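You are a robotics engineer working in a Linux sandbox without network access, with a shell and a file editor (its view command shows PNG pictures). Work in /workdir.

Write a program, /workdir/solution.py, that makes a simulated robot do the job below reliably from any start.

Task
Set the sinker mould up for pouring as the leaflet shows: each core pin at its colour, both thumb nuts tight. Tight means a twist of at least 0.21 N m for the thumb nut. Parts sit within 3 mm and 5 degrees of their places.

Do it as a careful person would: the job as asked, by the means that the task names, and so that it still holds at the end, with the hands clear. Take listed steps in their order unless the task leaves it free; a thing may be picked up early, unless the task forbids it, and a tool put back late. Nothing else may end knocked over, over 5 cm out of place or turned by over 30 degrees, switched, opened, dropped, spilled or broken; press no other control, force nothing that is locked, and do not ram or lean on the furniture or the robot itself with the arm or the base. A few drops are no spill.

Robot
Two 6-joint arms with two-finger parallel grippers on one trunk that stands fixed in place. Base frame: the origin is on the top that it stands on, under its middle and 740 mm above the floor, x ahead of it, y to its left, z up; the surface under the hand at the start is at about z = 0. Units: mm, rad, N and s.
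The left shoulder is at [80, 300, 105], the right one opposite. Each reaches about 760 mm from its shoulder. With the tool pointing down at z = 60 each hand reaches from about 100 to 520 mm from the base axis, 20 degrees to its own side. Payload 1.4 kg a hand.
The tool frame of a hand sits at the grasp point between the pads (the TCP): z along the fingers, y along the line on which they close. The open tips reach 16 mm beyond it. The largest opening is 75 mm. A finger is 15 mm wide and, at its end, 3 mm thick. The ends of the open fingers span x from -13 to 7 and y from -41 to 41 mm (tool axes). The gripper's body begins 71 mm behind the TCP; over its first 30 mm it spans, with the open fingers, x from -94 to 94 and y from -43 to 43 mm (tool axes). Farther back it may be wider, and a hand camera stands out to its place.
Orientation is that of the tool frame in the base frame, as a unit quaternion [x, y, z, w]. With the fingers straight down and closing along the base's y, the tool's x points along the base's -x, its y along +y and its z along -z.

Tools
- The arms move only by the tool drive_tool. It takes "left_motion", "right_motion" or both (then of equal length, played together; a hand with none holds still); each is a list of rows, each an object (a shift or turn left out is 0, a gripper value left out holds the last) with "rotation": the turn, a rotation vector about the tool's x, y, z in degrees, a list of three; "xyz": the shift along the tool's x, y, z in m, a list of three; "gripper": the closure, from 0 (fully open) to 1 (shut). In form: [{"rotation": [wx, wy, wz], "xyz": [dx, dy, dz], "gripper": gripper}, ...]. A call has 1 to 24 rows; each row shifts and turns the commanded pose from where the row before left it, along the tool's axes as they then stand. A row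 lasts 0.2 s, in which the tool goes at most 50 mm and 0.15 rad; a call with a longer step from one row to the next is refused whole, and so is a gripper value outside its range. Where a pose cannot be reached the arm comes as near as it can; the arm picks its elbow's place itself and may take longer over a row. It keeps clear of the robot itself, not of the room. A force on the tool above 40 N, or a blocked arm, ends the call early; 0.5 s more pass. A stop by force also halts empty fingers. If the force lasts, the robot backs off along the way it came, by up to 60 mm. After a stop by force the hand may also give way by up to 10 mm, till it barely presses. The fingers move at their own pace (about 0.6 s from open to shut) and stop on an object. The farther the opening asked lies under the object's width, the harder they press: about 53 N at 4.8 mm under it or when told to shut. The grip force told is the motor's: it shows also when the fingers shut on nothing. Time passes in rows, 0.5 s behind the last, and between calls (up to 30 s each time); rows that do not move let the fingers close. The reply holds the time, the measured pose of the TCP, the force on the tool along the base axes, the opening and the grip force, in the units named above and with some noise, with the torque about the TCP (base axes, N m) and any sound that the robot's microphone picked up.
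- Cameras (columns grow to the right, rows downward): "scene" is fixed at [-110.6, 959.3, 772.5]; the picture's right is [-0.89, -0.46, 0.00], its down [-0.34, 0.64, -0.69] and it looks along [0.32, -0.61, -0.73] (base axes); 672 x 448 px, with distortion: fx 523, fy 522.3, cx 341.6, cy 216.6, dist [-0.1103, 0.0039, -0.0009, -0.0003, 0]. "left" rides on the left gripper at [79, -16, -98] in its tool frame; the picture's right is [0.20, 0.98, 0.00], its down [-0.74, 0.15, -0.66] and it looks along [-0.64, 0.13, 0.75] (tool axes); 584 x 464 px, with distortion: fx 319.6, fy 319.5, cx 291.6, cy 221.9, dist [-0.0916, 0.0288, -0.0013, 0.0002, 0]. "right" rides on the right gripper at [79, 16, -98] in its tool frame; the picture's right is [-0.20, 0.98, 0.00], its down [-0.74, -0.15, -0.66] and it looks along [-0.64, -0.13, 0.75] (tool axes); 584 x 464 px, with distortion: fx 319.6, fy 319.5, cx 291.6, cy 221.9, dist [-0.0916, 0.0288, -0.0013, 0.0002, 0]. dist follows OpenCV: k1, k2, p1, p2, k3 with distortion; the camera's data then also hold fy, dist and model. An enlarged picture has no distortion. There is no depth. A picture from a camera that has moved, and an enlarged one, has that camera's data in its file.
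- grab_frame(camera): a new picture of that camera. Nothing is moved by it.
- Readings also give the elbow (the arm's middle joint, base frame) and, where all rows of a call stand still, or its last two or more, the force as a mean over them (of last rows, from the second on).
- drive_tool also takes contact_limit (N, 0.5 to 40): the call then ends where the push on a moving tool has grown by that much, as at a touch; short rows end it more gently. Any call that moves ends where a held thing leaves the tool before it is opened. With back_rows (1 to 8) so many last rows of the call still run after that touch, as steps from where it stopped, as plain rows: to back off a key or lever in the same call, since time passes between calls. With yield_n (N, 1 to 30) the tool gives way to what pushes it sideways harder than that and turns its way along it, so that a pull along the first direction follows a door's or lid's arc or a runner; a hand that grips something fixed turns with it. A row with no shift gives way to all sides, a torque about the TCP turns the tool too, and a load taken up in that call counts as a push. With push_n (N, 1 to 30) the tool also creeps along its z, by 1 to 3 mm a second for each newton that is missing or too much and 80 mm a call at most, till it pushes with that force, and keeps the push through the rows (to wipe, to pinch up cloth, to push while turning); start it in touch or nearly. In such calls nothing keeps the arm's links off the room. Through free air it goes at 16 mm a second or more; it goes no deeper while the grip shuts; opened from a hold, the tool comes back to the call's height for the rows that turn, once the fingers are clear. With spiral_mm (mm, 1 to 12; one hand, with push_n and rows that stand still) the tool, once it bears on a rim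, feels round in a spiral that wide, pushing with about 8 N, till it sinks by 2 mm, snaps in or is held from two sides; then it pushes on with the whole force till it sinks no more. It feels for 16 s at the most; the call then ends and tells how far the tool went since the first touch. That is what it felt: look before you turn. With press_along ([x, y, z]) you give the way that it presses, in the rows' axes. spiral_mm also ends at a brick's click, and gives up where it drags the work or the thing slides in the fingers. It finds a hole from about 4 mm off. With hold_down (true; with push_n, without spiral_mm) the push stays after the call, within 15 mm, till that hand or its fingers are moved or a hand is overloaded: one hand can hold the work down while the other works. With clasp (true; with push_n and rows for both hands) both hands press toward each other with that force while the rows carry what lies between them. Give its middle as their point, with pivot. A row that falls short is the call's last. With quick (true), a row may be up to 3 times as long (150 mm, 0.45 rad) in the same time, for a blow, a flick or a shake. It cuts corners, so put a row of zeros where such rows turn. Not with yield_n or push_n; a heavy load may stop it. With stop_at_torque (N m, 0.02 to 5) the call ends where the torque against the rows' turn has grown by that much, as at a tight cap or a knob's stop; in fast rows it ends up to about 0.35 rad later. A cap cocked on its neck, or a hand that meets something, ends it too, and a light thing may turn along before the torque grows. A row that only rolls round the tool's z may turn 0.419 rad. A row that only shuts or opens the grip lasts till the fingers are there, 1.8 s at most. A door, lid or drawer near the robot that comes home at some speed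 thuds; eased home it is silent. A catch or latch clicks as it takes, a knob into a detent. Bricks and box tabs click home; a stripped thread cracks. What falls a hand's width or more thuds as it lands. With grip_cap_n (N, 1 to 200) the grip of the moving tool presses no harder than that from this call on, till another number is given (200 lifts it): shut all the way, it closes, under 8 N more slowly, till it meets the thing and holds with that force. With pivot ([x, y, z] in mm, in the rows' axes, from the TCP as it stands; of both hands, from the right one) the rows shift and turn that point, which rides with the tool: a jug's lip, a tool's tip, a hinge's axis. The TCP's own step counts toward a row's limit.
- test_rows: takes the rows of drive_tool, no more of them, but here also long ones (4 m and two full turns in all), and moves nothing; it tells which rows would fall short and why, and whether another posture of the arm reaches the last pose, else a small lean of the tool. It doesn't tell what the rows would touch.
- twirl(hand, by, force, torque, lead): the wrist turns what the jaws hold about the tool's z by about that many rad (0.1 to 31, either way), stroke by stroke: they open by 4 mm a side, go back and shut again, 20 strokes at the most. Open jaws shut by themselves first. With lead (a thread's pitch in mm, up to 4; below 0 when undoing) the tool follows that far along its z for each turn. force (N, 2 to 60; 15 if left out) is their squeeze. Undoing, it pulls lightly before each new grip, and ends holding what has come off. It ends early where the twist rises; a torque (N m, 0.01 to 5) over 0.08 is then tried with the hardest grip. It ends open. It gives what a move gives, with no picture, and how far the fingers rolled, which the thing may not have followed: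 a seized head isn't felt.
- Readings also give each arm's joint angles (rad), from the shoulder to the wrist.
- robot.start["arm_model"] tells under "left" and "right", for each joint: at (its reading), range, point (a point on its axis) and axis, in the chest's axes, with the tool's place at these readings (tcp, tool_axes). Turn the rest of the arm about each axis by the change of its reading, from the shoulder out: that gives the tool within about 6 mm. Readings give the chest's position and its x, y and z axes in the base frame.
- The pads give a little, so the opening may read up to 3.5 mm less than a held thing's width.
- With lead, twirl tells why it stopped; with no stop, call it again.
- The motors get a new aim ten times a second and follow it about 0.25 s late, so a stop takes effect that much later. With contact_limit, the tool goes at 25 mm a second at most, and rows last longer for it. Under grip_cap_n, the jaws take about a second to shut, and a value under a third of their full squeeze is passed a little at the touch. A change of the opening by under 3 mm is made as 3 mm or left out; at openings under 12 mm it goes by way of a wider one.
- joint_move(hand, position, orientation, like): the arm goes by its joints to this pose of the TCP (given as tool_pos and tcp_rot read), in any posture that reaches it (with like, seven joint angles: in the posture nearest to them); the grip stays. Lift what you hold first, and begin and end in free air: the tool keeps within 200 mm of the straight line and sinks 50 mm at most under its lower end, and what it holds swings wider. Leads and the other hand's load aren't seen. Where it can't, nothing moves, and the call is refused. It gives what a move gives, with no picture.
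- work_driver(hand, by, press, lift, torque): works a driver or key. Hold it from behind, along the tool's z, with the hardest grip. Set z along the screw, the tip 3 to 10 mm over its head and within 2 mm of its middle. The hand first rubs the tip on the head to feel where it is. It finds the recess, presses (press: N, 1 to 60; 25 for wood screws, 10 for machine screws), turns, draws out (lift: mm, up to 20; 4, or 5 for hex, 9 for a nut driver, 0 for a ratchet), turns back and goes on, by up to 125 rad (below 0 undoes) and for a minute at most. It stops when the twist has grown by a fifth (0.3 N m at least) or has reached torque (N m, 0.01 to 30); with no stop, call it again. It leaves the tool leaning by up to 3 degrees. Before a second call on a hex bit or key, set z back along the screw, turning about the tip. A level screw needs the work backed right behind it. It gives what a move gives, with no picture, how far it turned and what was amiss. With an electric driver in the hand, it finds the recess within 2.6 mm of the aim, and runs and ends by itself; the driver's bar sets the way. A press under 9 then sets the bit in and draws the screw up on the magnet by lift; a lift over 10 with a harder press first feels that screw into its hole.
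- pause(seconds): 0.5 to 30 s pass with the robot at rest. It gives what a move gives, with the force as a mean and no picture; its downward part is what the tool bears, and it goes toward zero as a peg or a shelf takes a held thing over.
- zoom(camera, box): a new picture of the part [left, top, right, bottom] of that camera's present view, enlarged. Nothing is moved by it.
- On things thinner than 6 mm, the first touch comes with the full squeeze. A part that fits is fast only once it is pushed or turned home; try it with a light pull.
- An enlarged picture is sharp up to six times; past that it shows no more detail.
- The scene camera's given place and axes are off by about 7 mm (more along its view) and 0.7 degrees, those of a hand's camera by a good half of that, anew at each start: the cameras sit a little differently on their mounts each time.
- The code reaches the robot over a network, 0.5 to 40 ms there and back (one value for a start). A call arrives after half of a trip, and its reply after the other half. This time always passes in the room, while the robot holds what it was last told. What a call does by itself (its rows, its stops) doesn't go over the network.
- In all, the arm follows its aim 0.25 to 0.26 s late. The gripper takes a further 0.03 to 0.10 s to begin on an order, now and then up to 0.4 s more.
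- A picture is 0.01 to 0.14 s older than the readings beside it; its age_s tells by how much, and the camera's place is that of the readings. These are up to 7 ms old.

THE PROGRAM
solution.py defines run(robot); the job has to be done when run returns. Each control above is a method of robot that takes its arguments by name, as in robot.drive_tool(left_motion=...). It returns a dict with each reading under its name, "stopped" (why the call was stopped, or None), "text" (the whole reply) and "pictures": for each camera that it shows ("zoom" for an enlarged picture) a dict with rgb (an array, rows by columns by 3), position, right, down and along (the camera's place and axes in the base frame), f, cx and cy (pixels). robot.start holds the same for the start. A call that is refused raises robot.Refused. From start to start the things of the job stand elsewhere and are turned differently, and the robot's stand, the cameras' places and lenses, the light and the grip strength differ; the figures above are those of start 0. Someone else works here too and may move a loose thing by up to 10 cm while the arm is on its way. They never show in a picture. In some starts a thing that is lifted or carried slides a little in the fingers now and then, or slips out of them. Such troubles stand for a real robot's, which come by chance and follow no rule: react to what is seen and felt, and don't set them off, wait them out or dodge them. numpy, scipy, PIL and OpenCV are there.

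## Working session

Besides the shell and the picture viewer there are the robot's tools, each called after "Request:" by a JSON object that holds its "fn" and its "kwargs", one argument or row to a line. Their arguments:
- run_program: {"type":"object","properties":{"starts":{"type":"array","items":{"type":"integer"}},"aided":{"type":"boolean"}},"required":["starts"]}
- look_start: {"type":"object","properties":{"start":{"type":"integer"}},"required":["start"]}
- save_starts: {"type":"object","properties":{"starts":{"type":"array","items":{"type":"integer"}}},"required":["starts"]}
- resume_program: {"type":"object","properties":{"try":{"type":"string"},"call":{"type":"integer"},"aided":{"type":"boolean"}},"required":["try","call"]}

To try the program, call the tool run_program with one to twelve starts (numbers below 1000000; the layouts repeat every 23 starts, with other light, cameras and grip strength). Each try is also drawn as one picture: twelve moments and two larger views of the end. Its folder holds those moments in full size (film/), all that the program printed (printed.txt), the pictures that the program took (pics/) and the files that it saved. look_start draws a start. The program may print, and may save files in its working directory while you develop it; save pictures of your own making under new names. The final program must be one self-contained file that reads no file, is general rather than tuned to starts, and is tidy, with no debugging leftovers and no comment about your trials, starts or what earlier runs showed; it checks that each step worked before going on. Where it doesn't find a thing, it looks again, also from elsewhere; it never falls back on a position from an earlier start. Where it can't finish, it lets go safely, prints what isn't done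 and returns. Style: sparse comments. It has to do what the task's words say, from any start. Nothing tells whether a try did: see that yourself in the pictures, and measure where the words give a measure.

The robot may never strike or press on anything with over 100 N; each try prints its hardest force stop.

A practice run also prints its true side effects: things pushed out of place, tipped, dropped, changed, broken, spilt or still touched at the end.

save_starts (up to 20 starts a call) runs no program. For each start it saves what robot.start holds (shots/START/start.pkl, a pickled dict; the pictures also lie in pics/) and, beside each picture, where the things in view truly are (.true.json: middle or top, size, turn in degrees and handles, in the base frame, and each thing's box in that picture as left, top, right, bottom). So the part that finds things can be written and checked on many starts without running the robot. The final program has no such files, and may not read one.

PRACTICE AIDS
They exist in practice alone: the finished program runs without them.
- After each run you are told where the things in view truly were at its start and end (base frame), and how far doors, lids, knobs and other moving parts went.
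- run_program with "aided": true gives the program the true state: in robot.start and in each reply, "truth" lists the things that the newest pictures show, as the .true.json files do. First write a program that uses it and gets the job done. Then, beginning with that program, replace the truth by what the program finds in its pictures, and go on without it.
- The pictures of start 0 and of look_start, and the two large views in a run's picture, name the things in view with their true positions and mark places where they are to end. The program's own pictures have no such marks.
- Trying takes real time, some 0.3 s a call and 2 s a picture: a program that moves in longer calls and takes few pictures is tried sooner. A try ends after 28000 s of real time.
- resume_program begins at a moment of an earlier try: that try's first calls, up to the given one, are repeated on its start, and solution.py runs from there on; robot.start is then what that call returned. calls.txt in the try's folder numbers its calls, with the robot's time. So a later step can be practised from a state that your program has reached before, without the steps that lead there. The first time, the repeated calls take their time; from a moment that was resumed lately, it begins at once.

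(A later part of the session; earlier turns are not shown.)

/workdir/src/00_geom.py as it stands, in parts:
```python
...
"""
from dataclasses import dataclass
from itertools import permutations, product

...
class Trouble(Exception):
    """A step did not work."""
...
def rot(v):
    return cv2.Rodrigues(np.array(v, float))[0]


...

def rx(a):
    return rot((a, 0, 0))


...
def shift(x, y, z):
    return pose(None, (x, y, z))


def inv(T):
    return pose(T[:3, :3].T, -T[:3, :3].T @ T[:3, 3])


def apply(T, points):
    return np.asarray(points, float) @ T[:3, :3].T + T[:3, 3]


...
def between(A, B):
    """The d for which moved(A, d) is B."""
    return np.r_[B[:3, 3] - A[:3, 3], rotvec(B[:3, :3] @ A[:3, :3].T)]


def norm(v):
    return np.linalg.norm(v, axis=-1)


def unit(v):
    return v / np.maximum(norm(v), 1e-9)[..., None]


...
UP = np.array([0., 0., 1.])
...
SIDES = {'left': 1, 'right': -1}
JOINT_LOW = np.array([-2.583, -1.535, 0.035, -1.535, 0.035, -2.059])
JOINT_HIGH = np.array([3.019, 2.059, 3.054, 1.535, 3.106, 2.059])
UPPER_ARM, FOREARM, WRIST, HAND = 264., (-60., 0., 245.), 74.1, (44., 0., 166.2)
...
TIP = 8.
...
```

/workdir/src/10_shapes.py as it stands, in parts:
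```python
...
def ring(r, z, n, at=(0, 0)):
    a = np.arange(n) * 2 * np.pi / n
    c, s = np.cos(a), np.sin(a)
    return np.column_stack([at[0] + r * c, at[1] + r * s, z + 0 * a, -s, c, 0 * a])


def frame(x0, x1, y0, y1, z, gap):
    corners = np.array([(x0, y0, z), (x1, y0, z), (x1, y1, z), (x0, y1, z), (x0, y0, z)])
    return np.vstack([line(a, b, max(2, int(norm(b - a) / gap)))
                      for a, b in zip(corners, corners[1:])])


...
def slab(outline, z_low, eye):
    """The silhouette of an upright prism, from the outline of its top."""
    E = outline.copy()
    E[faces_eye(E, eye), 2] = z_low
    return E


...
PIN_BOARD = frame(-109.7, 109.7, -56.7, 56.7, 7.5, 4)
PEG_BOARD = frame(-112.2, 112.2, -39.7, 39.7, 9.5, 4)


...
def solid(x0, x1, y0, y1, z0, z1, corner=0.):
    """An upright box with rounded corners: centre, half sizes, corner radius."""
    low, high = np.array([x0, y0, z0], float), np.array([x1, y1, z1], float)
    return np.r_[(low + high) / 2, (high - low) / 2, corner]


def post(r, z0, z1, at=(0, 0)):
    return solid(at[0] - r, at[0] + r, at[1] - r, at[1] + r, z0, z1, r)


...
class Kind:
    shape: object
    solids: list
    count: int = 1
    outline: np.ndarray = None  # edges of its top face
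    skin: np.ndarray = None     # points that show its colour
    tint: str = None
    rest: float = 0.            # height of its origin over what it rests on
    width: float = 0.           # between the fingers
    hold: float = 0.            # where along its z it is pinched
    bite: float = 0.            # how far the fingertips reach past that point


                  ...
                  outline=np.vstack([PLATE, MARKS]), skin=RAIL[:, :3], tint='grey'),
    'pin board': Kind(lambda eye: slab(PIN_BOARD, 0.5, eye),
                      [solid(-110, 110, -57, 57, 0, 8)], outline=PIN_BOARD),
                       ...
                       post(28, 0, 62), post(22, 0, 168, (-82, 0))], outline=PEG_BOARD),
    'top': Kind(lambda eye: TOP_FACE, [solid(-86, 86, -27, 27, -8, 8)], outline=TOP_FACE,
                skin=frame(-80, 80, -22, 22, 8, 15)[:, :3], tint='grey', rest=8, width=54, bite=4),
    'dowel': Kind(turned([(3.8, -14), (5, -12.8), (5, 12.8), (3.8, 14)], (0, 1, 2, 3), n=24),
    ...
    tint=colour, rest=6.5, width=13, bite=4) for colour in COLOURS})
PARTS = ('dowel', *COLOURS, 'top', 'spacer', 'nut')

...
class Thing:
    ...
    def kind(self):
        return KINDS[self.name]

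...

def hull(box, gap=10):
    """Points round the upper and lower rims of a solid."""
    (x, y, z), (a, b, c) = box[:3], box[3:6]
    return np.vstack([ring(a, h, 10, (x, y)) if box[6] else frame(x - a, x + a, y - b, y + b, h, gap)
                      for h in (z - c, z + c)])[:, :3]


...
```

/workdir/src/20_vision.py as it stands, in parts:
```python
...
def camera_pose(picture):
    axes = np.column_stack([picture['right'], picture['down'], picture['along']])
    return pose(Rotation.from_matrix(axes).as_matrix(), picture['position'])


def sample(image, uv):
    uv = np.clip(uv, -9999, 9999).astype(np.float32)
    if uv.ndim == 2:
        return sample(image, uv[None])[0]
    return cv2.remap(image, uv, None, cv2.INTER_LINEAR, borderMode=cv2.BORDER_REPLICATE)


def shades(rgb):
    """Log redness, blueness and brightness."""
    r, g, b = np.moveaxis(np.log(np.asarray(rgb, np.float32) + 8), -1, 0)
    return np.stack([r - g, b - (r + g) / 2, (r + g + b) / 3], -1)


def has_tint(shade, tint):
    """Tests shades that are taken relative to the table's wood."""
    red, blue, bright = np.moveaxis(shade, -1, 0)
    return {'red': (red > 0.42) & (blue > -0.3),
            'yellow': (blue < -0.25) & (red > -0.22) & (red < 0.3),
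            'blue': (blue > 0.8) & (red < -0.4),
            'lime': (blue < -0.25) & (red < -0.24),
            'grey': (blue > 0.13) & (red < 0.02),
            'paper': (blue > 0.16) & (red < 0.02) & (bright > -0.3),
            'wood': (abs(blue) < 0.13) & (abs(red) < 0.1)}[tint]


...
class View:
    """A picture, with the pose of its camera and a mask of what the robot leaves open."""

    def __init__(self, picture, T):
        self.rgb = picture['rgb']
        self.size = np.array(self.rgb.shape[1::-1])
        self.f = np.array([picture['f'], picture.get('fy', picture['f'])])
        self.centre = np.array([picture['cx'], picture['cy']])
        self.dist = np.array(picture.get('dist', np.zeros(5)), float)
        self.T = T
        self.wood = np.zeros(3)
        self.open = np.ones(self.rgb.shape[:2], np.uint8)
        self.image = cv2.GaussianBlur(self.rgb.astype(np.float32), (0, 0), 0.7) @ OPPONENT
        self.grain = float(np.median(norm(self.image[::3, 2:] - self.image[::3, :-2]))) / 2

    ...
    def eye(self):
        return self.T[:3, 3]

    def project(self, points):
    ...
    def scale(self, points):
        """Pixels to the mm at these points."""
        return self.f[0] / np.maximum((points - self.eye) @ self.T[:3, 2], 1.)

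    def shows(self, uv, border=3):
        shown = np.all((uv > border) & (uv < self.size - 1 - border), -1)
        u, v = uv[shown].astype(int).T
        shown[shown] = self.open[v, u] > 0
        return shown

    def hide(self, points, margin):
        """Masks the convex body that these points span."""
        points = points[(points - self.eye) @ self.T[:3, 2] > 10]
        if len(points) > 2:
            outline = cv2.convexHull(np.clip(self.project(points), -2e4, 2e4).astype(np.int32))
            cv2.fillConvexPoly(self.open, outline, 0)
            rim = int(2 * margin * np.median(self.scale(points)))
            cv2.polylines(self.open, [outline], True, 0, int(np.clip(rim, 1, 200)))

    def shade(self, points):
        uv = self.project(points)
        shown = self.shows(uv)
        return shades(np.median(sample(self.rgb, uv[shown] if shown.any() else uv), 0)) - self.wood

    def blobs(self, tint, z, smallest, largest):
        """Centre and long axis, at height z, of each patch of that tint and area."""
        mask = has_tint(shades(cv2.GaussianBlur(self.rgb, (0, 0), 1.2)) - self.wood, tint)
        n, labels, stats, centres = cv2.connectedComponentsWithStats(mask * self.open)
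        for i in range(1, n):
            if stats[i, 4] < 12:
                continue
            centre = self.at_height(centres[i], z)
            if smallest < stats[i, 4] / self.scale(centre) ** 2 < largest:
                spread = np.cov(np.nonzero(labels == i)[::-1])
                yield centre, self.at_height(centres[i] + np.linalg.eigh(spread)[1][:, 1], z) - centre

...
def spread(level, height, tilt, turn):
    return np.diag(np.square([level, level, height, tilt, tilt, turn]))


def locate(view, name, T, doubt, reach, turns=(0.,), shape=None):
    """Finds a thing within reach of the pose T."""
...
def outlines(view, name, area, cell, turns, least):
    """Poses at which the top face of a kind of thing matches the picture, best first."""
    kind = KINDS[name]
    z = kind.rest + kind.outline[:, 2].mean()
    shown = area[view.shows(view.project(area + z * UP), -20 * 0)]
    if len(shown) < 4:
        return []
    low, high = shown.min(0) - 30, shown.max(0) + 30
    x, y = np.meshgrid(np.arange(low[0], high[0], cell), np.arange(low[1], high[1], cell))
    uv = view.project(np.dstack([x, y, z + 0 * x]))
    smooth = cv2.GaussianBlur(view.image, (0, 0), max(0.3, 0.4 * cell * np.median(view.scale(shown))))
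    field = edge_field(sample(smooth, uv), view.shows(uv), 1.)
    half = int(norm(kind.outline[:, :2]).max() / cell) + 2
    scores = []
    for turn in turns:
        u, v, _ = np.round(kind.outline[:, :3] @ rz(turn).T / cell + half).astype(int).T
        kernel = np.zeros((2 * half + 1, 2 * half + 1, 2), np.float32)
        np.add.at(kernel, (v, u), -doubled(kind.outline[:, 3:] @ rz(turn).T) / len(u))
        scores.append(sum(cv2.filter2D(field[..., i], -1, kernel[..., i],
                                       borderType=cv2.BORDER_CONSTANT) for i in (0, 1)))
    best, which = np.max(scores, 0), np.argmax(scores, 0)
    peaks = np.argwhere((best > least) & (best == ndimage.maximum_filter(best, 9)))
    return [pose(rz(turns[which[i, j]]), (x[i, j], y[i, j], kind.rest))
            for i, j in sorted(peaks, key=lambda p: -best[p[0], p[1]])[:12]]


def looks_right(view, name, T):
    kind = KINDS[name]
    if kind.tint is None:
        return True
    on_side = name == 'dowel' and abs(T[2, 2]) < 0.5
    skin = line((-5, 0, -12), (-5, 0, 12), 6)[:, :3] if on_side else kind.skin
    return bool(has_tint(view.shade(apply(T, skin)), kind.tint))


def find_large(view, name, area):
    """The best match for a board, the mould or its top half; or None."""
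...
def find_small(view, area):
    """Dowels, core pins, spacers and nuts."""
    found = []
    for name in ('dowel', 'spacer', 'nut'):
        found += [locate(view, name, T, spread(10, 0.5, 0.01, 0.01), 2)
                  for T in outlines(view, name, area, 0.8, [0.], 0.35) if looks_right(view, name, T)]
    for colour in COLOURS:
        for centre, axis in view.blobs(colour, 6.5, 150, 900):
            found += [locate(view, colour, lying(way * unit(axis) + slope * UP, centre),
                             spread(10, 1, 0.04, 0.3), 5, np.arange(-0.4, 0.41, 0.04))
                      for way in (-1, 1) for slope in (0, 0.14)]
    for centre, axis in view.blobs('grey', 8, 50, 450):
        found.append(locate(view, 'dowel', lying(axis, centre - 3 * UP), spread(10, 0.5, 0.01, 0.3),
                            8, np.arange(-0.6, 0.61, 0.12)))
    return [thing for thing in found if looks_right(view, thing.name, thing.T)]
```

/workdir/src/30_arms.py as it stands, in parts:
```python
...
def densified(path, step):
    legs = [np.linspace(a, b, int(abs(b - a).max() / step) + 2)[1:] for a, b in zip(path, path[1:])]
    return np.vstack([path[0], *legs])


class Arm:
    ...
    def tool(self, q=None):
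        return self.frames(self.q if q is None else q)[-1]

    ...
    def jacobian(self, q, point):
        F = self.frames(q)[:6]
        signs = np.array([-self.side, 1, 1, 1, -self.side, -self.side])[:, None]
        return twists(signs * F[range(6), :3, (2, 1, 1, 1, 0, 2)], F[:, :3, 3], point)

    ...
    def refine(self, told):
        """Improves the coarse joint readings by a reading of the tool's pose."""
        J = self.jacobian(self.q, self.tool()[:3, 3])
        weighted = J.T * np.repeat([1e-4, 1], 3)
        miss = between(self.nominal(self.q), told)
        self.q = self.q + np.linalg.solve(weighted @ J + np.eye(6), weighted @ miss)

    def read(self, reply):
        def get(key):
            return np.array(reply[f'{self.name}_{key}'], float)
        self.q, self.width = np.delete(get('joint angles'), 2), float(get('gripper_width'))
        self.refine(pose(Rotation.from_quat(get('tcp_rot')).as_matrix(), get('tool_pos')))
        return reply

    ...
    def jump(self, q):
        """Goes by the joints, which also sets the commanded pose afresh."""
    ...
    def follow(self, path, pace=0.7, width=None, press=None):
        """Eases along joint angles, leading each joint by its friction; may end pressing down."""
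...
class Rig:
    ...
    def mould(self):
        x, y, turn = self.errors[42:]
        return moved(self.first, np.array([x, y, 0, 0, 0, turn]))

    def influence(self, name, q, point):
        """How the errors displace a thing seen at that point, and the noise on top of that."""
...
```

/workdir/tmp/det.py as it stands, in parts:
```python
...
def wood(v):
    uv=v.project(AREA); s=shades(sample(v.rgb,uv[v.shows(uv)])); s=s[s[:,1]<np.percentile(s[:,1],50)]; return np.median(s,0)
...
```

View /workdir/tmp/m.png

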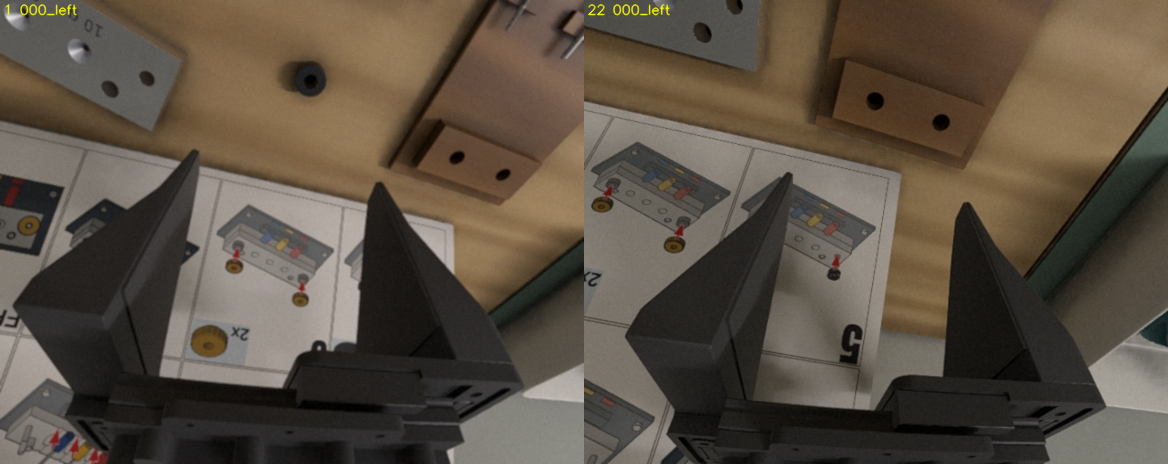

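```bash
cd /workdir; cat > src/40_world.py <<'E'
# ---------------------------------------------------------------- room to move

CELL = 10.
GRID = np.dstack(np.meshgrid(np.arange(-250, 761, CELL), np.arange(-950, 951, CELL), 0., indexing='ij'))
LEVELS = (0, 10, 20, 30, 45, 60, 80, 100, 130, 160, 200, 240, 300)
UNSEEN = 500.


class World:
    """The known things, and a map of how high anything else may stand."""

    def __init__(self):
        self.things = [Thing('stand', np.eye(4), placed=True)]
        x, y = GRID[..., 0], GRID[..., 1]
        self.height = np.where((x > 0) & (x < 640) & (abs(y) < 400),
                               np.clip(2 * (x - 425), 170, 280), UNSEEN)
        self.bare = np.zeros(x.shape, bool)
        self.field = None

    def named(self, *names):
        return [thing for thing in self.things if thing.name in names]

    def loose(self, name):
        return sorted((t for t in self.named(name) if not t.placed), key=lambda t: -t.score)

    def carve(self, view):
        """Lowers the map to the rays that end on wood or on a known thing."""
        shade = view.shade_map()
        free = cv2.medianBlur(has_tint(shade, 'brown').astype(np.uint8), 3)
        for thing in self.things:
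            for box in thing.kind.solids:
                view.paint(free, apply(thing.T, hull(box)), 8, 1)
        room = cv2.distanceTransform(np.pad(free[1:-1, 1:-1], 1), cv2.DIST_L2, 3)
        # The fixed camera may see in under a leaning leaflet.
        trusted = (GRID[..., 0] < 420) | (view.camera != 'scene')
        for z in LEVELS:
            points = GRID + z * UP
            clear = sample(room, view.project(points)) > 6 * view.scale(points)
            self.height[clear & trusted & (self.height > z)] = z
        uv = view.project(GRID)
        self.bare |= view.shows(uv) & has_tint(sample(shade, uv), 'wood')
        self.field = None

    def gaps_to_map(self, balls):
        if self.field is None:
            above = (np.arange(UNSEEN // CELL + 4) + 0.5) * CELL > self.height[..., None]
            self.field = ndimage.distance_transform_edt(above, CELL)
        cells = (balls[:, :3] - GRID[0, 0] - UP * CELL / 2) / CELL
        return ndimage.map_coordinates(self.field, cells.T, order=1, mode='nearest') - balls[:, 3]


class Room:
    """Measures how far an arm and its load keep from everything else."""

    def __init__(self, world, arm, other, skip=(), slack=0.):
        self.world, self.arm, self.slack = world, arm, slack
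        boxes = [(shift(*-box[:3]) @ inv(thing.T), box) for thing in world.things
                 if thing not in skip and thing is not arm.load for box in thing.kind.solids]
        self.frames, self.boxes = (np.array(column) for column in zip(*boxes))
        frames = other.frames(other.q)
        self.balls = np.vstack([POLE, arm_balls(frames), carry(frames[-1], ROUGH_HAND)])

    def gaps(self, balls, which=slice(None)):
        frames, boxes = self.frames[which], self.boxes[which, None]
        local = balls[:, :3] @ frames[:, :3, :3].transpose(0, 2, 1) + frames[:, None, :3, 3]
        out = abs(local) - boxes[..., 3:6]
        flat = out[..., :2] + boxes[..., 6:]
        side = norm(np.maximum(flat, 0)) + np.minimum(flat.max(-1), 0) - boxes[..., 6]
        return (np.hypot(np.maximum(side, 0), np.maximum(out[..., 2], 0))
                + np.minimum(np.maximum(side, out[..., 2]), 0) - balls[:, 3])

    def around(self, balls):
        """The least gap between these balls and anything that stands on the table."""
        middle = balls[:, :3].mean(0)
        bound = np.array([[*middle, (norm(balls[:, :3] - middle) + balls[:, 3]).max()]])
        near = self.gaps(bound)[:, 0] < 40
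        return min(self.gaps(balls, near).min(initial=40), self.world.gaps_to_map(balls).min() + self.slack)

    def at(self, q, width, load=None):
        frames = self.arm.frames(q)
        hand = hand_balls(round(width))
        hand = carry(frames[-1], hand if load is None else np.vstack([hand, load]))
        limbs = arm_balls(frames)
        rough = np.vstack([limbs, carry(frames[-1], ROUGH_HAND)])
        return min(self.around(hand), self.around(limbs[-4:]), (hand[:, 2] - hand[:, 3]).min() * 2,
                   ball_gap(rough[2:], self.balls) + 15, ball_gap(hand, limbs[:8]) + 10)


def ball_gap(a, b):
    return (norm(a[:, None, :3] - b[:, :3]) - a[:, 3:] - b[:, 3]).min()


def raised(arm, q, height):
    """A like posture with the TCP at that height, leaning outward where the wrist must."""
    q = q.copy()
    for _ in range(30):
        tcp = arm.tool(q)[:3, 3]
        if tcp[2] > height - 1:
            break
        J = arm.jacobian(q, tcp)[:, 1:4] * np.repeat([0.3, 1, 40], [2, 1, 3])[:, None]
        J[:, 2] *= q[3] < JOINT_HIGH[3] - 0.06
        q[1:4] += np.linalg.solve(J.T @ J + 200 * np.eye(3), J[2] * min(height - tcp[2], 20))
        q = np.clip(q, JOINT_LOW + 0.04, JOINT_HIGH - 0.04)
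    return q


def route(room, goal, width, margin):
    """A path of joint angles to the goal, as low as keeps the margin; or None."""
    arm = room.arm
    load = carry(arm.hold, balls_of(arm.load.kind)) if arm.load else None
    ends = [(arm.tool(q)[:3, 3], min(room.at(q, width, load) - 2, margin)) for q in (arm.q, goal)]

    def shortfall(q):
        tcp = arm.tool(q)[:3, 3]
        return min(margin, *(gap + 0.1 * norm(tcp - end) for end, gap in ends)) - room.at(q, width, load)

    paths = [[raised(arm, arm.q, z), raised(arm, goal, z), goal] for z in (0, 110, 150, 200, 260, 330)]
    folded = [np.r_[q[0], FOLDED[1:]] for q in (arm.q, goal)]
    paths += [[a, *via, b, goal] for a, b, _ in (paths[0], paths[4])
              for via in ([np.mean(folded, 0)], folded[:1], folded[1:], folded)]
    best, least = None, 0.6 * margin
    for path in paths:
        worst = max(map(shortfall, densified([arm.q, *path], 0.05)))
        if worst <= 0:
            return path
        if worst < least:
            best, least = path, worst
    return best


E
cat > src/50_eyes.py <<'E'
# ---------------------------------------------------------------- looking

SPOTS = GRID[20:86:2, ::2].reshape(-1, 3)  # where parts are looked for
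MOULD_SPAN = np.array([(x, y, z) for x in (-85, 0, 85) for y, z in ((-72, 8), (27, 26))], float)


class Eyes:
    def __init__(self, robot, rig):
        self.robot, self.rig = robot, rig
        self.lenses = robot.start['pictures']
        self.woods = {camera: [] for camera in self.lenses}
        for camera, picture in self.lenses.items():
            self.note_wood(self.view(camera, picture))

    def note_wood(self, view):
        uv = view.project(SPOTS[abs(SPOTS[:, 1]) < 550])
        uv = uv[view.shows(uv)]
        woods = self.woods[view.camera]
        if len(uv) > 60:
            shade = shades(sample(view.rgb, uv))
            woods.append(np.median(shade[shade[:, 1] < np.percentile(shade[:, 1], 15) + 0.12], 0))
        view.wood = np.median(woods, 0)

    def view(self, camera, picture):
        q = self.rig.arms[camera].q if camera in SIDES else None
        view = View(picture, self.rig.camera(camera, q), camera, q)
        if self.woods[camera]:
            view.wood = np.median(self.woods[camera], 0)
        for arm in self.rig.arms.values():
            frames, own = arm.frames(arm.q), arm.name == camera
            for body in hand_bodies(arm.width, own):
                view.hide(apply(frames[-1], body), 1.5 if own else 12)
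            for link, balls in LINK_BALLS.items():
                view.hide(apply(frames[link], balls[:, :3]), balls[0, 3])
        view.hide(POLE[:, :3], 25)
        return view

    def take(self, camera, picture):
        if camera in SIDES:
            arm = self.rig.arms[camera]
            arm.refine(arm.offset @ camera_pose(picture) @ inv(arm.mount))
        return self.view(camera, picture)

    def wide(self, camera):
        view = self.take(camera, self.robot.grab_frame(camera=camera)['pictures'][camera])
        self.note_wood(view)
        return view

    def finder(self, camera):
        """The camera's present field of view, without taking a picture."""
        return self.view(camera, self.lenses[camera])

    def zoom(self, finder, middle, times):
        size = np.ceil(finder.size / np.clip(times, 1.05, 6))
        corner = np.round(np.clip(middle - size / 2, 0, finder.size - size))
        reply = self.robot.zoom(camera=finder.camera, box=[int(v) for v in (*corner, *corner + size)])
        return self.take(finder.camera, reply['pictures']['zoom'])

    def close(self, camera, points, margin):
        """An enlarged view of these points and a margin round them."""
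        finder = self.finder(camera)
        uv, rim = finder.project(points), margin * finder.scale(points.mean(0))
        low, high = (np.clip(v, 0, finder.size) for v in (uv.min(0) - rim, uv.max(0) + rim))
        return self.zoom(finder, (low + high) / 2, (finder.size / (high - low + 1)).min())

    def tiles(self, wide, weights):
        """Enlarged views that cover the weighted spots, the likeliest first."""
        weights = weights * well_seen(wide, SPOTS)
        if not weights.any():
            return
        times = np.clip(1.8 / np.average(wide.scale(SPOTS), weights=weights), 1.5, 6)
        half, uv = wide.size / times / 2, wide.project(SPOTS)
        ticks = [np.linspace(h, s - h, int(np.ceil((times - 1) / step)) + 1)
                 for h, s, step in zip(half, wide.size, (0.85, 0.8))]
        tiles = [(weights[np.all(abs(uv - middle) < 0.85 * half, 1)].sum(), middle) for middle in product(*ticks)]
        for gain, middle in sorted(tiles, reverse=True):
            if gain > 0.015 * weights.sum():
                yield self.zoom(wide, np.array(middle), times)


def well_seen(view, points):
    return view.shows(view.project(points), 12) & (unit(view.eye - points)[..., 2] > 0.42)


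def lookouts(arm):
    """Postures from which the hand's camera looks down on the table."""
    low, high = [-2., -0.8, 0.5, 0.7, 0.55, -1.95], [2., 0.9, 2.4, 1.48, 2.59, 1.95]
    postures = np.random.default_rng(0).uniform(low, high, (16000, 6))
    postures[::2, 3] = high[3]
    return [q for q in postures if 110 < arm.tool(q)[2, 3] < 380
            and arm.camera(q)[2, :3] @ (0, -0.3, 0.95) < -0.68]


class Scout:
    """Moves the arms through free air, calibrates them and finds things."""

    def __init__(self, robot):
        self.robot = robot
        self.rig, self.world = Rig(robot), World()
        self.eyes = Eyes(robot, self.rig)
        self.arms = list(self.rig.arms.values())
        self.lookouts = {arm: lookouts(arm) for arm in self.arms}
        self.ready = []
        self.mould, self.mould_shape = None, open_mould

    def other(self, arm):
        return self.arms[arm is self.arms[0]]

    def room(self, arm, skip=(), slack=0.):
        return Room(self.world, arm, self.other(arm), skip, slack)

    def margin(self, arm):
        return 18 if arm in self.ready else 32

    def go(self, arm, q, width=None, slack=0.):
        path = route(self.room(arm, slack=slack), q, max(arm.width, width or 0), self.margin(arm))
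        if path is None:
            raise Trouble('no clear way')
        if not arm.aim_known:
            arm.jump(raised(arm, arm.q, arm.tool()[2, 3] + 8))
        arm.follow(path, 0.5 if arm.load else 0.75, width)
        if abs(arm.q - q).max() > 0.12:
            arm.sag, arm.aim_known = np.zeros(6), False
            raise Trouble('the arm fell short')

    def go_to_best(self, arm, gain):
        """Goes to the lookout whose view gains most; tells whether there was one."""
        finder, room, rated = self.eyes.finder(arm.name), self.room(arm), []
        for q in self.lookouts[arm]:
            finder.T, finder.q = arm.camera(q), q
            way = abs(q - arm.q).max()
            rated.append((gain(finder) * (way > 0.15) / (1 + 0.12 * way), q))
        rated = sorted((r for r in rated if r[0] > 0), key=lambda r: -r[0])
        clear = (q for _, q in rated if room.at(q, arm.width) > self.margin(arm))
        for q in islice(clear, 5):
            with suppress(Trouble, self.robot.Refused):
                self.go(arm, q)
                return True
        return False

    def rest(self, arm):
        """Folds an arm up out of the way."""
        for swing in (-1., -0.5, 0., 0.2):
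            q = np.r_[swing, FOLDED[1:]]
            if abs(arm.q - q).max() < 0.12:
                return
            if swing > 0 or self.room(arm).at(q, arm.width) > self.margin(arm):
                with suppress(Trouble):
                    self.go(arm, q)
                    return

    def hide_things(self, view, things, margin=2.):
        view = view.copy()
        for thing in things:
            for box in thing.kind.solids:
                view.hide(apply(thing.T, hull(box)), margin)
        return view

    def see_mould(self, view):
        """The mould as it lies in this view; or None."""
        doubt = 2 * self.rig.doubt(view.camera, view.q, self.mould.at)
        reach, turn = 2.5 * np.sqrt(np.linalg.eigvalsh(doubt[:3, :3])[2]), 2 * np.sqrt(doubt[5, 5])
        view = self.hide_things(view, self.world.named(*set(PARTS) - {'top'}))
        seen = locate(view, 'mould', self.mould.T, doubt, max(reach, 4),
                      np.arange(-(turn // 0.025), turn / 0.025) * 0.025, self.mould_shape)
        return seen if seen.score > 0.55 else None

    def sight(self, view, seen):
        if seen:
            self.rig.sight(view, seen)
            self.mould.T = self.rig.mould

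    def find_mould(self):
        unseen = np.exp(-norm((SPOTS - (280, 0, 0)) / (200, 500, 1)) ** 2)
        for arm in self.arms * 4:
            for camera in ('scene', *SIDES):
                view = self.eyes.wide(camera)
                found = find_large(view, 'mould', SPOTS)
                if found and found.score > 0.45:
                    view = self.eyes.close(camera, apply(found.T, MOULD_SPAN), 50)
                    found = locate(view, 'mould', found.T, spread(20, 20, 0.05, 0.1), 10, (-0.03, 0, 0.03))
                    if found.score > 0.6:
                        self.mould = Thing('mould', found.T, placed=True)
                        self.world.things.append(self.mould)
                        self.sight(view, found)
                        return
            self.rest(self.other(arm))
            self.go_to_best(arm, lambda finder: unseen[well_seen(finder, SPOTS)].sum())
            unseen[well_seen(self.eyes.finder(arm.name), SPOTS)] *= 0.3
        raise Trouble('the mould is not to be seen')

    def calibrate(self, arm):
        """Looks at the mould from the postures that tell most about the arm's errors."""
        def gain(finder):
            if not well_seen(finder, apply(self.mould.T, MOULD_SPAN)).all():
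                return 0
            blur = spread(0.3, 0.3, 0.002, 0.001) * (norm(finder.eye - self.mould.at) / 250) ** 4
            H, noise = self.rig.influence(arm.name, finder.q, self.mould.at)
            return np.linalg.slogdet(np.eye(6) + np.linalg.solve(noise + blur, H @ self.rig.cov @ H.T))[1]

        self.rest(self.other(arm))
        for _ in range(14):
            if sum(sighting[0] == arm.name for sighting in self.rig.sightings) >= 7:
                self.ready.append(arm)
                return
            self.go_to_best(arm, gain)
            view = self.eyes.wide(arm.name)
            seen = self.see_mould(view)
            if seen:
                close = self.eyes.close(arm.name, apply(seen.T, MOULD_SPAN), 30)
                self.sight(close, self.see_mould(close))
                view.T = arm.camera()
                self.world.carve(view)
        raise Trouble(f'the {arm.name} hand does not see the mould')

    def scene(self):
        """A view from the fixed camera, once that has seen the mould; or None."""
        if not any(sighting[0] == 'scene' for sighting in self.rig.sightings):
            view = self.eyes.close('scene', apply(self.mould.T, MOULD_SPAN), 60)
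            seen = self.see_mould(view)
            if not seen:
                return None
            self.sight(view, seen)
        return self.eyes.wide('scene')

    def note(self, found):
        """Takes a find for a loose thing, unless a better one is in its place."""
        if not found or found.score < found.kind.plain:
            return
        rivals = [t for t in self.world.named(*PARTS) if found.name in PARTS
                  and norm((t.at - found.at)[:2]) < (22 if t.name == found.name else 14)]
        if not any(t.placed or t.score > found.score for t in rivals):
            self.world.things = [t for t in self.world.things if t not in rivals] + [found]
            for spare in self.world.loose(found.name)[found.kind.count + (found.name in ROUND):]:
                self.world.things.remove(spare)

    def scan(self, view, small=True):
        if small:
            view = self.hide_things(view, self.world.named('top', 'stand'))
            view.hide(apply(self.mould.T, hull(self.mould.kind.solids[1])), 0)
            for found in find_small(view, SPOTS):
                self.note(found)
        else:
            view = self.hide_things(view, self.world.named('mould', 'stand'), 5)
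            for name in ('top', 'pin board'):
                if not any(t.placed for t in self.world.named(name)):
                    self.note(find_large(view, name, SPOTS))

    def search(self, weights, enough, looks):
        """Looks the weighted spots over from one place after another till enough is found."""
        weights = weights.copy()
        for turn in range(looks):
            arm = self.ready[turn % len(self.ready)]
            if turn % 3 == 1:
                self.rest(self.other(arm))
                view = self.scene()
            else:
                self.rest(self.other(arm))
                self.go_to_best(arm, lambda finder: weights[well_seen(finder, SPOTS)].sum())
                view = self.eyes.wide(arm.name)
            if view:
                self.scan(view, small=False)
                for tile in self.eyes.tiles(view, weights):
                    self.scan(tile)
                    if enough():
                        break
                self.world.carve(view)
                weights[well_seen(view, SPOTS)] *= 0.2
            if enough():
                return


E
python - <<'E'
s=open('src/20_vision.py').read()
s=s.replace("""            'lime': (blue < -0.25) & (red < -0.24),
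""","").replace("""            'paper': (blue > 0.16) & (red < 0.02) & (bright > -0.3),
""","""            'brown': (blue < 0.13) & (blue > -0.25) & (red > -0.12) & (red < 0.35),
            'dark wood': (abs(blue) < 0.2) & (red > 0.02) & (red < 0.35) & (bright < -0.08),
""")
s=s.replace("""    def __init__(self, picture, T):
        self.rgb = picture['rgb']
""","""    def __init__(self, picture, T, camera='scene', q=None):
        self.rgb, self.T, self.camera, self.q = picture['rgb'], T, camera, q
""").replace("        self.T = T\n        self.wood","        self.wood")
a=s.index("    def hide(self"); b=s.index("    def shade(self")
s=s[:a]+'''    def copy(self):
        twin = copy(self)
        twin.open = self.open.copy()
        return twin

    def paint(self, mask, points, margin, value):
        """Fills in the convex body that these points span."""
        points = points[(points - self.eye) @ self.T[:3, 2] > 10]
        if len(points) > 1:
            outline = cv2.convexHull(np.clip(self.project(points), -2e4, 2e4).astype(np.int32))
            cv2.fillConvexPoly(mask, outline, value)
            rim = int(2 * margin * np.median(self.scale(points)))
            cv2.polylines(mask, [outline], True, value, int(np.clip(rim, 1, 600)))

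    def hide(self, points, margin):
        self.paint(self.open, points, margin, 0)

    def shade_map(self):
        return shades(cv2.GaussianBlur(self.rgb, (0, 0), 1.2)) - self.wood.astype(np.float32)

'''+s[b:]
s=s.replace("has_tint(shades(cv2.GaussianBlur(self.rgb, (0, 0), 1.2)) - self.wood, tint)","has_tint(self.shade_map(), tint)")
s=s.replace(", -20 * 0)",", 0)")
s=s.replace("    for name in ('dowel', 'spacer', 'nut'):","    for name in ROUND:")
s=s.replace("""    if kind.tint is None:
        return True
""","")
open('src/20_vision.py','w').write(s)

s=open('src/10_shapes.py').read()
s=s.replace("PEG_BOARD = frame(-112.2, 112.2, -39.7, 39.7, 9.5, 4)\n","")
a=s.index("    'pin board': Kind("); b=s.index("    'top': Kind(")
s=s[:a]+'''    'pin board': Kind(lambda eye: slab(PIN_BOARD, 0.5, eye), [solid(-110, 110, -57, 57, 0, 8)],
                      outline=PIN_BOARD, skin=frame(-90, 90, -40, 40, 8, 15)[:, :3], tint='dark wood',
                      plain=0.6),
    'stand': Kind(None, [solid(0, 76, y - 100, y + 100, 0, 20) for y in (-300, 300)]
                  + [post(38, 0, 140, (60, y)) for y in (-300, 300)] + [solid(-50, 50, -50, 50, 0, 20)]),
'''+s[b:]
s=s.replace("    tint: str = None\n","    tint: str = None\n    plain: float = 0.45         # the least score of a sighting that counts\n")
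s=s.replace("rest=8, width=54, bite=4)","plain=0.6,\n                rest=8, width=54, bite=4)")
s=s.replace("PARTS = (","ROUND = ('dowel', 'spacer', 'nut')\nPARTS = (")
a=s.index("def hull(")
s=s[:a]+'''def hull(box):
    """Points that span a solid."""
    if box[6]:
        return np.vstack([ring(box[6], box[2] + z, 12, box[:2])[:, :3] for z in (-box[5], box[5])])
    return box[:3] + box[3:6] * list(product((-1, 1), repeat=3))


def beads(a, b, n, r):
    return np.column_stack([np.linspace(a, b, n), np.full(n, r)])


def carry(T, balls):
    return np.column_stack([apply(T, balls[:, :3]), balls[:, 3]])


def balls_of(kind):
    """Balls (centre, radius) that roughly fill a kind of thing."""
    balls = []
    for box in kind.solids:
        r = box[3:6].min()
        ticks = [np.linspace(r - half, half - r, int(np.ceil((half - r) / 6)) + 1) for half in box[3:6]]
        balls += [(*box[:3] + p, r) for p in product(*ticks) if not box[6] or norm(p[:2]) < box[6] - r + 0.1]
    return np.array(balls)


# A finger, from its tip back: z, the x of its slanted edge, thickness.
FINGER = np.array([(TIP, -4, 3), (TIP - 27, -30, 7), (TIP - 48, -50, 14), (TIP - 60, -70, 19),
                   (TIP - 67, -95, 22), (TIP - 83, -95, 22)])


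def finger_slice(z, side, width, n=2):
    back, thick = (np.interp(-z, -FINGER[:, 0], FINGER[:, i]) for i in (1, 2))
    return [(x, side * (width / 2 + y), z) for x in np.linspace(back, 7, n) for y in (0, thick)]


def hand_bodies(width, own_view):
    """Convex bodies that make up the hand, in the tool frame."""
    bodies = [finger_slice(a, side, width) + finger_slice(b, side, width)
              for a, b in zip(FINGER[:, 0], FINGER[1:, 0]) for side in (-1, 1)]
    bodies.append(hull(solid(-96, 10, -48, 48, -103, -71)))
    return bodies if own_view else bodies + [hull(solid(-80, 110, -40, 40, -190, -90))]


@cache
def hand_balls(width):
    balls = [(*p, r) for back, n, r in ((0, 4, 0), (4, 3, 0), (9, 3, 0), (15, 4, 1), (23, 5, 2),
                                        (33, 6, 3), (45, 6, 4), (58, 6, 5), (68, 7, 6), (83, 4, 6))
             for side in (-1, 1) for p in finger_slice(TIP - back, side, width, n)]
    balls += [(x, y, -85, 16) for x in (-80, -44, -5) for y in (-32, 0, 32)]
    balls += [(-44, 0, z, 36) for z in (-115, -145, -175)] + [(x, 0, -124, 16) for x in (10, 35, 60)]
    return np.array(balls + [(88, y, -111, 18) for y in (-18, 18)], float)


ROUGH_HAND = np.array([(0, 0, -15, 35), (-45, 0, -75, 62), (-44, 0, -150, 42), (30, 0, -115, 35),
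                       (85, 0, -111, 36)], float)
LINK_BALLS = {1: beads((0, 0, 0), (0, 0, UPPER_ARM), 8, 44),
              2: np.vstack([(0, 0, 0, 48), (-40, 0, 20, 48), beads((-60, 0, 40), FOREARM, 7, 38)]),
              3: np.array([(-25, 0, 30, 36), (-58, 0, WRIST, 40)], float)}
POLE = np.vstack([beads((0, 0, 10), (0, 0, 45), 2, 45), beads((-5, 0, 85), (-140, 0, 510), 16, 26)])
FOLDED = np.array([0, -0.45, 1.6, 1.4, np.pi / 2, 0])


def arm_balls(frames):
    return np.vstack([carry(frames[link], balls) for link, balls in LINK_BALLS.items()])


'''
open('src/10_shapes.py','w').write(s)
s=open('src/00_geom.py').read()
s=s.replace("from dataclasses import dataclass\nfrom itertools import permutations, product","from contextlib import suppress\nfrom copy import copy\nfrom dataclasses import dataclass\nfrom functools import cache\nfrom itertools import islice, permutations, product")
s=s.replace('''def rx(a):
    return rot((a, 0, 0))''','''def rx(a):
    return rot((a, 0, 0))''')
open('src/00_geom.py','w').write(s.rstrip('\n')+'\n\n\n')
E
mkdir -p dev; cat > dev/log.py <<'E'


# ================================================================ development only
import pickle, time, traceback, functools
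np.set_printoptions(precision=2, suppress=True, linewidth=200)
LOG = None; T0 = time.time(); CALLS = []; PICS = []; TRUTH = {}; STATE = {'clock': 0, 'n': 0}
def log(*a):
    global LOG
    if LOG is None: LOG = open('log.txt', 'w')
    print(f"[{STATE['n']} {STATE['clock']:.0f}s]", *[f'{x:.2f}' if isinstance(x, (float, np.floating)) else x for x in a], file=LOG, flush=True)
class Rec:
    def __init__(s, robot): s.r = robot; s.start = robot.start; s.Refused = robot.Refused
    def __getattr__(s, name):
        def f(**k):
            STATE['n'] += 1
            try: r = getattr(s.r, name)(**k)
            except s.Refused as e:
                log('REFUSED', name, str(e)[:300]); raise
            STATE['clock'] = r.get('clock', STATE['clock']); STATE['last'] = r
            if r.get('stopped'): log('STOPPED', name, r['stopped'])
            CALLS.append((STATE['n'], name, k, {a: b for a, b in r.items() if a != 'pictures'}))
            return r
        return f
_take = Eyes.take
def take(self, camera, picture):
    v = _take(self, camera, picture); v.n = STATE['n']
    PICS.append(dict(n=v.n, camera=camera, T=v.T.copy(), wood=v.wood, q={a.name: a.q.copy() for a in self.rig.arms.values()},
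                     width={a.name: a.width for a in self.rig.arms.values()}, errors=self.rig.errors.copy()))
    return v
Eyes.take = take
def show(t):
    return 'None' if t is None else f"{t.name}{t.at.round(1)} z{t.T[:3,2].round(2)} s{t.score:.2f}"
def after(cls, name, fn):
    old = getattr(cls, name)
    def new(self, *a, **k):
        try: r = old(self, *a, **k)
        except Trouble as e:
            log('TROUBLE in', name, e); raise
        fn(self, r, *a, **k); return r
    setattr(cls, name, new)
after(Scout, 'see_mould', lambda s, r, v: log('see_mould', v.camera, *(('None',) if r is None else (r.score, between(s.mould.T, r.T) * np.repeat([1, 57.3], 3)))))
after(Scout, 'go', lambda s, r, arm, q, *a, **k: log('go', arm.name, arm.tool()[:3, 3].round(), arm.q, 'err', between(arm.tool(q), arm.tool())[:3].round(1)))
def dump(job):
    h = np.clip(job.world.height, 0, 300) / 300 * 255
    im = cv2.resize(cv2.applyColorMap(h.astype(np.uint8), cv2.COLORMAP_TURBO), None, fx=4, fy=4, interpolation=cv2.INTER_NEAREST)
    for t in job.world.things:
        for b in t.kind.solids:
            P = (apply(t.T, hull(b))[:, :2] - GRID[0, 0, :2] + 5) * .4
            cv2.polylines(im, [cv2.convexHull(P[:, ::-1].astype(np.int32))], True, (255, 255, 255), 1)
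    cv2.imwrite('map.png', im[::-1, ::-1])
    pickle.dump(dict(calls=CALLS, pics=PICS, things=[(t.name, t.T, t.score, t.placed) for t in job.world.things], height=job.world.height, bare=job.world.bare,
                     errors=job.rig.errors, cov=job.rig.cov, first=job.rig.first, sightings=job.rig.sightings), open('log.pkl', 'wb'))
    log('real', time.time() - T0, 'cpu', time.process_time())
E
cat > dev/survey.py <<'E'
def run(robot):
    job = Scout(Rec(robot))
    try:
        for arm in job.arms: job.rest(arm)
        job.find_mould(); log('mould', show(job.mould))
        v = job.scene()
        if v: job.world.carve(v)
        arm = job.arms[0]
        job.calibrate(arm); log('err', job.rig.errors[:18] * np.repeat([57.3, 57.3, 1, 57.3, 1, 57.3], 3), '\n sd', np.sqrt(np.diag(job.rig.cov))[:18] * np.repeat([57.3, 57.3, 1, 57.3, 1, 57.3], 3))
        w = np.exp(-norm((SPOTS - job.mould.at - (0, 50, 0)) / (330, 380, 1)) ** 4)
        job.search(w, lambda: False, 5)
        for t in job.world.things: log(show(t))
    except Exception: log(traceback.format_exc())
    dump(job)
E
cat > build.sh <<'E'
#!/bin/bash
# build.sh [dev tails...]
cat src/*.py > solution.py
if [ $# -gt 0 ]; then cat dev/log.py >> solution.py; for t in "$@"; do cat dev/$t.py >> solution.py; done; fi
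python -m pyflakes solution.py 2>/dev/null | head; python -c "import ast;ast.parse(open('solution.py').read())"
E
chmod +x build.sh; ./build.sh survey; cat > tmp/fake.py <<'E'
import pickle,sys,time
exec(open('solution.py').read())
class R:
    start=pickle.load(open('shots/3/start.pkl','rb')); Refused=KeyError
t=time.time(); job=Scout(R()); print(time.time()-t,[len(v) for v in job.lookouts.values()])
a=job.arms[0]; print(a.tool(FOLDED)); r=job.room(a); print(r.at(a.q,75),r.at(FOLDED,75)); t=time.time(); print(route(r,FOLDED,75,32),time.time()-t)
t=time.time(); [r.at(a.q,75) for _ in range(100)]; print((time.time()-t)*10,'ms')
E
python tmp/fake.py
```

```text
3.9201014041900635 [3287, 3287]
[[ -0.83   0.     0.56 261.78]
 [  0.     1.     0.   300.  ]
 [ -0.56   0.    -0.83 273.56]
 [  0.     0.     0.     1.  ]]
-4.712654020655336 34.50000000000011
[array([0.01, 0.44, 1.32, 1.4 , 1.57, 0.01]), array([ 0.  , -0.45,  1.6 ,  1.4 ,  1.57,  0.  ]), array([ 0.  , -0.45,  1.6 ,  1.4 ,  1.57,  0.  ])] 0.020109176635742188
0.4157114028930664 ms
```

```bash
cd /workdir; sed -i 's/(16000, 6)/(8000, 6)/' src/50_eyes.py; ./build.sh survey
```

```text
(no output)
```

Request:
{"fn": "run_program", "kwargs": {
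  "starts": [1,3,9,12],
  "aided": true
}}

```text
start 1: the program ran to its end; ended at 229 s after 132 calls; force stops 0; side effects: none; picture: runs/010_start1/film.png
truly, at the start (base frame, mm): steel dowel middle [117.0, 480.0, 14.0], turned -62.0 degrees; steel dowel middle [173.0, 259.0, 14.0], turned -174.0 degrees; red core pin middle [274.0, 405.0, 14.0], turned -92.0 degrees; yellow core pin middle [225.0, 563.0, 6.0], turned 135.0 degrees; blue core pin middle [276.0, 449.0, 15.0], turned -92.0 degrees; mould top middle [391.0, 138.0, 8.0], turned -108.0 degrees; steel spacer middle [384.0, 307.0, 5.0], turned -158.0 degrees; steel spacer middle [156.0, 218.0, 5.0], turned 37.0 degrees; thumb nut middle [280.0, 106.0, 8.0], turned -93.0 degrees; thumb nut middle [184.0, 38.0, 8.0], turned -66.0 degrees; red sight bead middle [417.0, -280.0, 10.0], turned -90.0 degrees; large brass ring middle [352.0, -275.0, 5.0], turned -90.0 degrees; orange crown middle [377.0, -195.0, 15.0], turned -90.0 degrees; sinker mould leaflet middle [566.0, 265.0, 133.0], turned -90.0 degrees; black band middle [277.0, -285.0, 5.0], turned -90.0 degrees; pin board middle [323.0, 447.0, 10.0], turned -92.0 degrees
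truly, at the end (base frame, mm): steel dowel middle [117.0, 480.0, 14.0], turned -62.0 degrees; steel dowel middle [173.0, 259.0, 14.0], turned -174.0 degrees; red core pin middle [274.0, 405.0, 14.0], turned -92.0 degrees; yellow core pin middle [225.0, 563.0, 6.0], turned 135.0 degrees; blue core pin middle [276.0, 449.0, 15.0], turned -92.0 degrees; mould top middle [391.0, 138.0, 8.0], turned -108.0 degrees; steel spacer middle [384.0, 307.0, 5.0], turned -158.0 degrees; steel spacer middle [156.0, 218.0, 5.0], turned 37.0 degrees; thumb nut middle [280.0, 106.0, 8.0], turned -93.0 degrees; thumb nut middle [184.0, 38.0, 8.0], turned -66.0 degrees; pin board middle [323.0, 447.0, 10.0], turned -92.0 degrees; small steel ring middle [207.0, -270.0, 5.0], turned -90.0 degrees; black band middle [277.0, -285.0, 5.0], turned -90.0 degrees; sinker mould leaflet middle [566.0, 265.0, 133.0], turned -90.0 degrees; large brass ring middle [352.0, -275.0, 5.0], turned -90.0 degrees; red sight bead middle [417.0, -280.0, 10.0], turned -90.0 degrees

start 3: the program ran to its end; ended at 147 s after 95 calls; force stops 0; side effects: none; picture: runs/010_start3/film.png
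truly, at the start (base frame, mm): steel dowel middle [551.0, 277.0, 14.0], turned 30.0 degrees; steel dowel middle [394.0, 14.0, 14.0], turned -106.0 degrees; red core pin middle [270.0, 80.0, 15.0], turned -5.0 degrees; yellow core pin middle [159.0, 236.0, 6.0], turned 140.0 degrees; blue core pin middle [106.0, 0.0, 6.0], turned 178.0 degrees; mould top middle [335.0, 312.0, 8.0], turned -9.0 degrees; steel spacer middle [452.0, 12.0, 5.0], turned -78.0 degrees; steel spacer middle [492.0, 69.0, 5.0], turned -160.0 degrees; thumb nut middle [414.0, -91.0, 8.0], turned -145.0 degrees; thumb nut middle [410.0, -214.0, 8.0], turned -32.0 degrees; lime antenna middle [432.0, -290.0, 38.0], turned -90.0 degrees; balsa belly middle [352.0, -290.0, 34.0], turned -90.0 degrees; peg board middle [354.0, -290.0, 17.0], turned -90.0 degrees; float stem middle [272.0, -290.0, 86.0], turned -90.0 degrees; white collar middle [417.0, -375.0, 5.0], turned -90.0 degrees; pin board middle [357.0, 197.0, 10.0], turned -90.0 degrees
truly, at the end (base frame, mm): steel dowel middle [551.0, 277.0, 14.0], turned 30.0 degrees; steel dowel middle [394.0, 14.0, 14.0], turned -106.0 degrees; red core pin middle [270.0, 80.0, 15.0], turned -5.0 degrees; yellow core pin middle [159.0, 236.0, 6.0], turned 140.0 degrees; blue core pin middle [106.0, 0.0, 6.0], turned 178.0 degrees; mould top middle [335.0, 312.0, 8.0], turned -9.0 degrees; steel spacer middle [452.0, 12.0, 5.0], turned -78.0 degrees; steel spacer middle [492.0, 69.0, 5.0], turned -160.0 degrees; thumb nut middle [414.0, -91.0, 8.0], turned -145.0 degrees; thumb nut middle [410.0, -214.0, 8.0], turned -32.0 degrees; pin board middle [357.0, 197.0, 10.0], turned -90.0 degrees; small steel ring middle [257.0, -520.0, 5.0],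 turned -90.0 degrees; float stem middle [272.0, -290.0, 86.0], turned -90.0 degrees; black band middle [327.0, -535.0, 5.0], turned -90.0 degrees; balsa belly middle [352.0, -290.0, 34.0], turned -90.0 degrees; large brass ring middle [402.0, -525.0, 5.0], turned -90.0 degrees

start 9: the program ran to its end; ended at 120 s after 85 calls; force stops 0; side effects: none; picture: runs/010_start9/film.png
truly, at the start (base frame, mm): steel dowel middle [421.0, 259.0, 14.0], turned 137.0 degrees; steel dowel middle [281.0, 468.0, 14.0], turned -148.0 degrees; red core pin middle [192.0, 260.0, 7.0], turned 115.0 degrees; yellow core pin middle [60.0, 452.0, 6.0], turned 106.0 degrees; blue core pin middle [194.0, 359.0, 9.0], turned 27.0 degrees; mould top middle [399.0, 134.0, 8.0], turned 66.0 degrees; steel spacer middle [431.0, -1.0, 5.0], turned -44.0 degrees; steel spacer middle [48.0, -74.0, 5.0], turned -141.0 degrees; thumb nut middle [137.0, 84.0, 8.0], turned 129.0 degrees; thumb nut middle [239.0, -14.0, 8.0], turned -178.0 degrees; orange crown middle [377.0, -295.0, 15.0], turned -90.0 degrees; white collar middle [367.0, -225.0, 5.0], turned -90.0 degrees; red sight bead middle [417.0, -380.0, 10.0], turned -90.0 degrees; pin board middle [307.0, 347.0, 10.0], turned -90.0 degrees; large brass ring middle [352.0, -375.0, 5.0], turned -90.0 degrees; lime antenna middle [382.0, -140.0, 38.0], turned -90.0 degrees
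truly, at the end (base frame, mm): steel dowel middle [421.0, 259.0, 14.0], turned 137.0 degrees; steel dowel middle [281.0, 468.0, 14.0], turned -148.0 degrees; red core pin middle [192.0, 260.0, 7.0], turned 115.0 degrees; yellow core pin middle [60.0, 452.0, 6.0], turned 106.0 degrees; blue core pin middle [194.0, 359.0, 9.0], turned 27.0 degrees; mould top middle [399.0, 134.0, 8.0], turned 66.0 degrees; pin board middle [307.0, 347.0, 10.0], turned -90.0 degrees; black band middle [277.0, -385.0, 5.0], turned -90.0 degrees; large brass ring middle [352.0, -375.0, 5.0], turned -90.0 degrees; orange crown middle [377.0, -295.0, 15.0], turned -90.0 degrees; red sight bead middle [417.0, -380.0, 10.0], turned -90.0 degrees; float stem middle [222.0, -140.0, 86.0], turned -90.0 degrees; white collar middle [367.0, -225.0, 5.0], turned -90.0 degrees; balsa belly middle [302.0, -140.0, 34.0], turned -90.0 degrees; peg board middle [304.0, -140.0, 17.0], turned -90.0 degrees; lime antenna middle [382.0, -140.0, 38.0], turned -90.0 degrees

start 12: the program ran to its end; ended at 124 s after 88 calls; force stops 0; side effects: none; picture: runs/010_start12/film.png
truly, at the start (base frame, mm): steel dowel middle [395.0, 472.0, 14.0], turned 171.0 degrees; steel dowel middle [211.0, 319.0, 22.0], turned -65.0 degrees; red core pin middle [160.0, 503.0, 10.0], turned -41.0 degrees; yellow core pin middle [140.0, 712.0, 6.0], turned 35.0 degrees; blue core pin middle [1.0, 520.0, 6.0], turned 11.0 degrees; mould top middle [331.0, 404.0, 8.0], turned -93.0 degrees; steel spacer middle [403.0, 541.0, 5.0], turned -83.0 degrees; steel spacer middle [246.0, 216.0, 5.0], turned 46.0 degrees; thumb nut middle [254.0, 283.0, 8.0], turned -22.0 degrees; thumb nut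 middle [343.0, 212.0, 8.0], turned -48.0 degrees; sinker mould leaflet middle [530.0, 426.0, 133.0], turned -91.0 degrees; red sight bead middle [367.0, -130.0, 10.0], turned -90.0 degrees; lime antenna middle [332.0, 110.0, 38.0], turned -90.0 degrees; large brass ring middle [302.0, -125.0, 5.0], turned -90.0 degrees; peg board middle [254.0, 110.0, 17.0], turned -90.0 degrees; black band middle [227.0, -135.0, 5.0], turned -90.0 degrees
truly, at the end (base frame, mm): steel dowel middle [395.0, 472.0, 14.0], turned 171.0 degrees; steel dowel middle [211.0, 319.0, 22.0], turned -65.0 degrees; red core pin middle [160.0, 503.0, 10.0], turned -41.0 degrees; yellow core pin middle [140.0, 712.0, 6.0], turned 35.0 degrees; blue core pin middle [1.0, 520.0, 6.0], turned 11.0 degrees; mould top middle [331.0, 404.0, 8.0], turned -93.0 degrees; steel spacer middle [403.0, 541.0, 5.0], turned -83.0 degrees; steel spacer middle [246.0, 216.0, 5.0], turned 46.0 degrees; thumb nut middle [254.0, 283.0, 8.0], turned -22.0 degrees; thumb nut middle [343.0, 212.0, 8.0], turned -48.0 degrees; lime antenna middle [332.0, 110.0, 38.0], turned -90.0 degrees; balsa belly middle [252.0, 110.0, 34.0], turned -90.0 degrees; float stem middle [172.0, 110.0, 86.0], turned -90.0 degrees; peg board middle [254.0, 110.0, 17.0], turned -90.0 degrees; white collar middle [317.0, 25.0, 5.0], turned -90.0 degrees; black band middle [227.0, -135.0, 5.0], turned -90.0 degrees
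```

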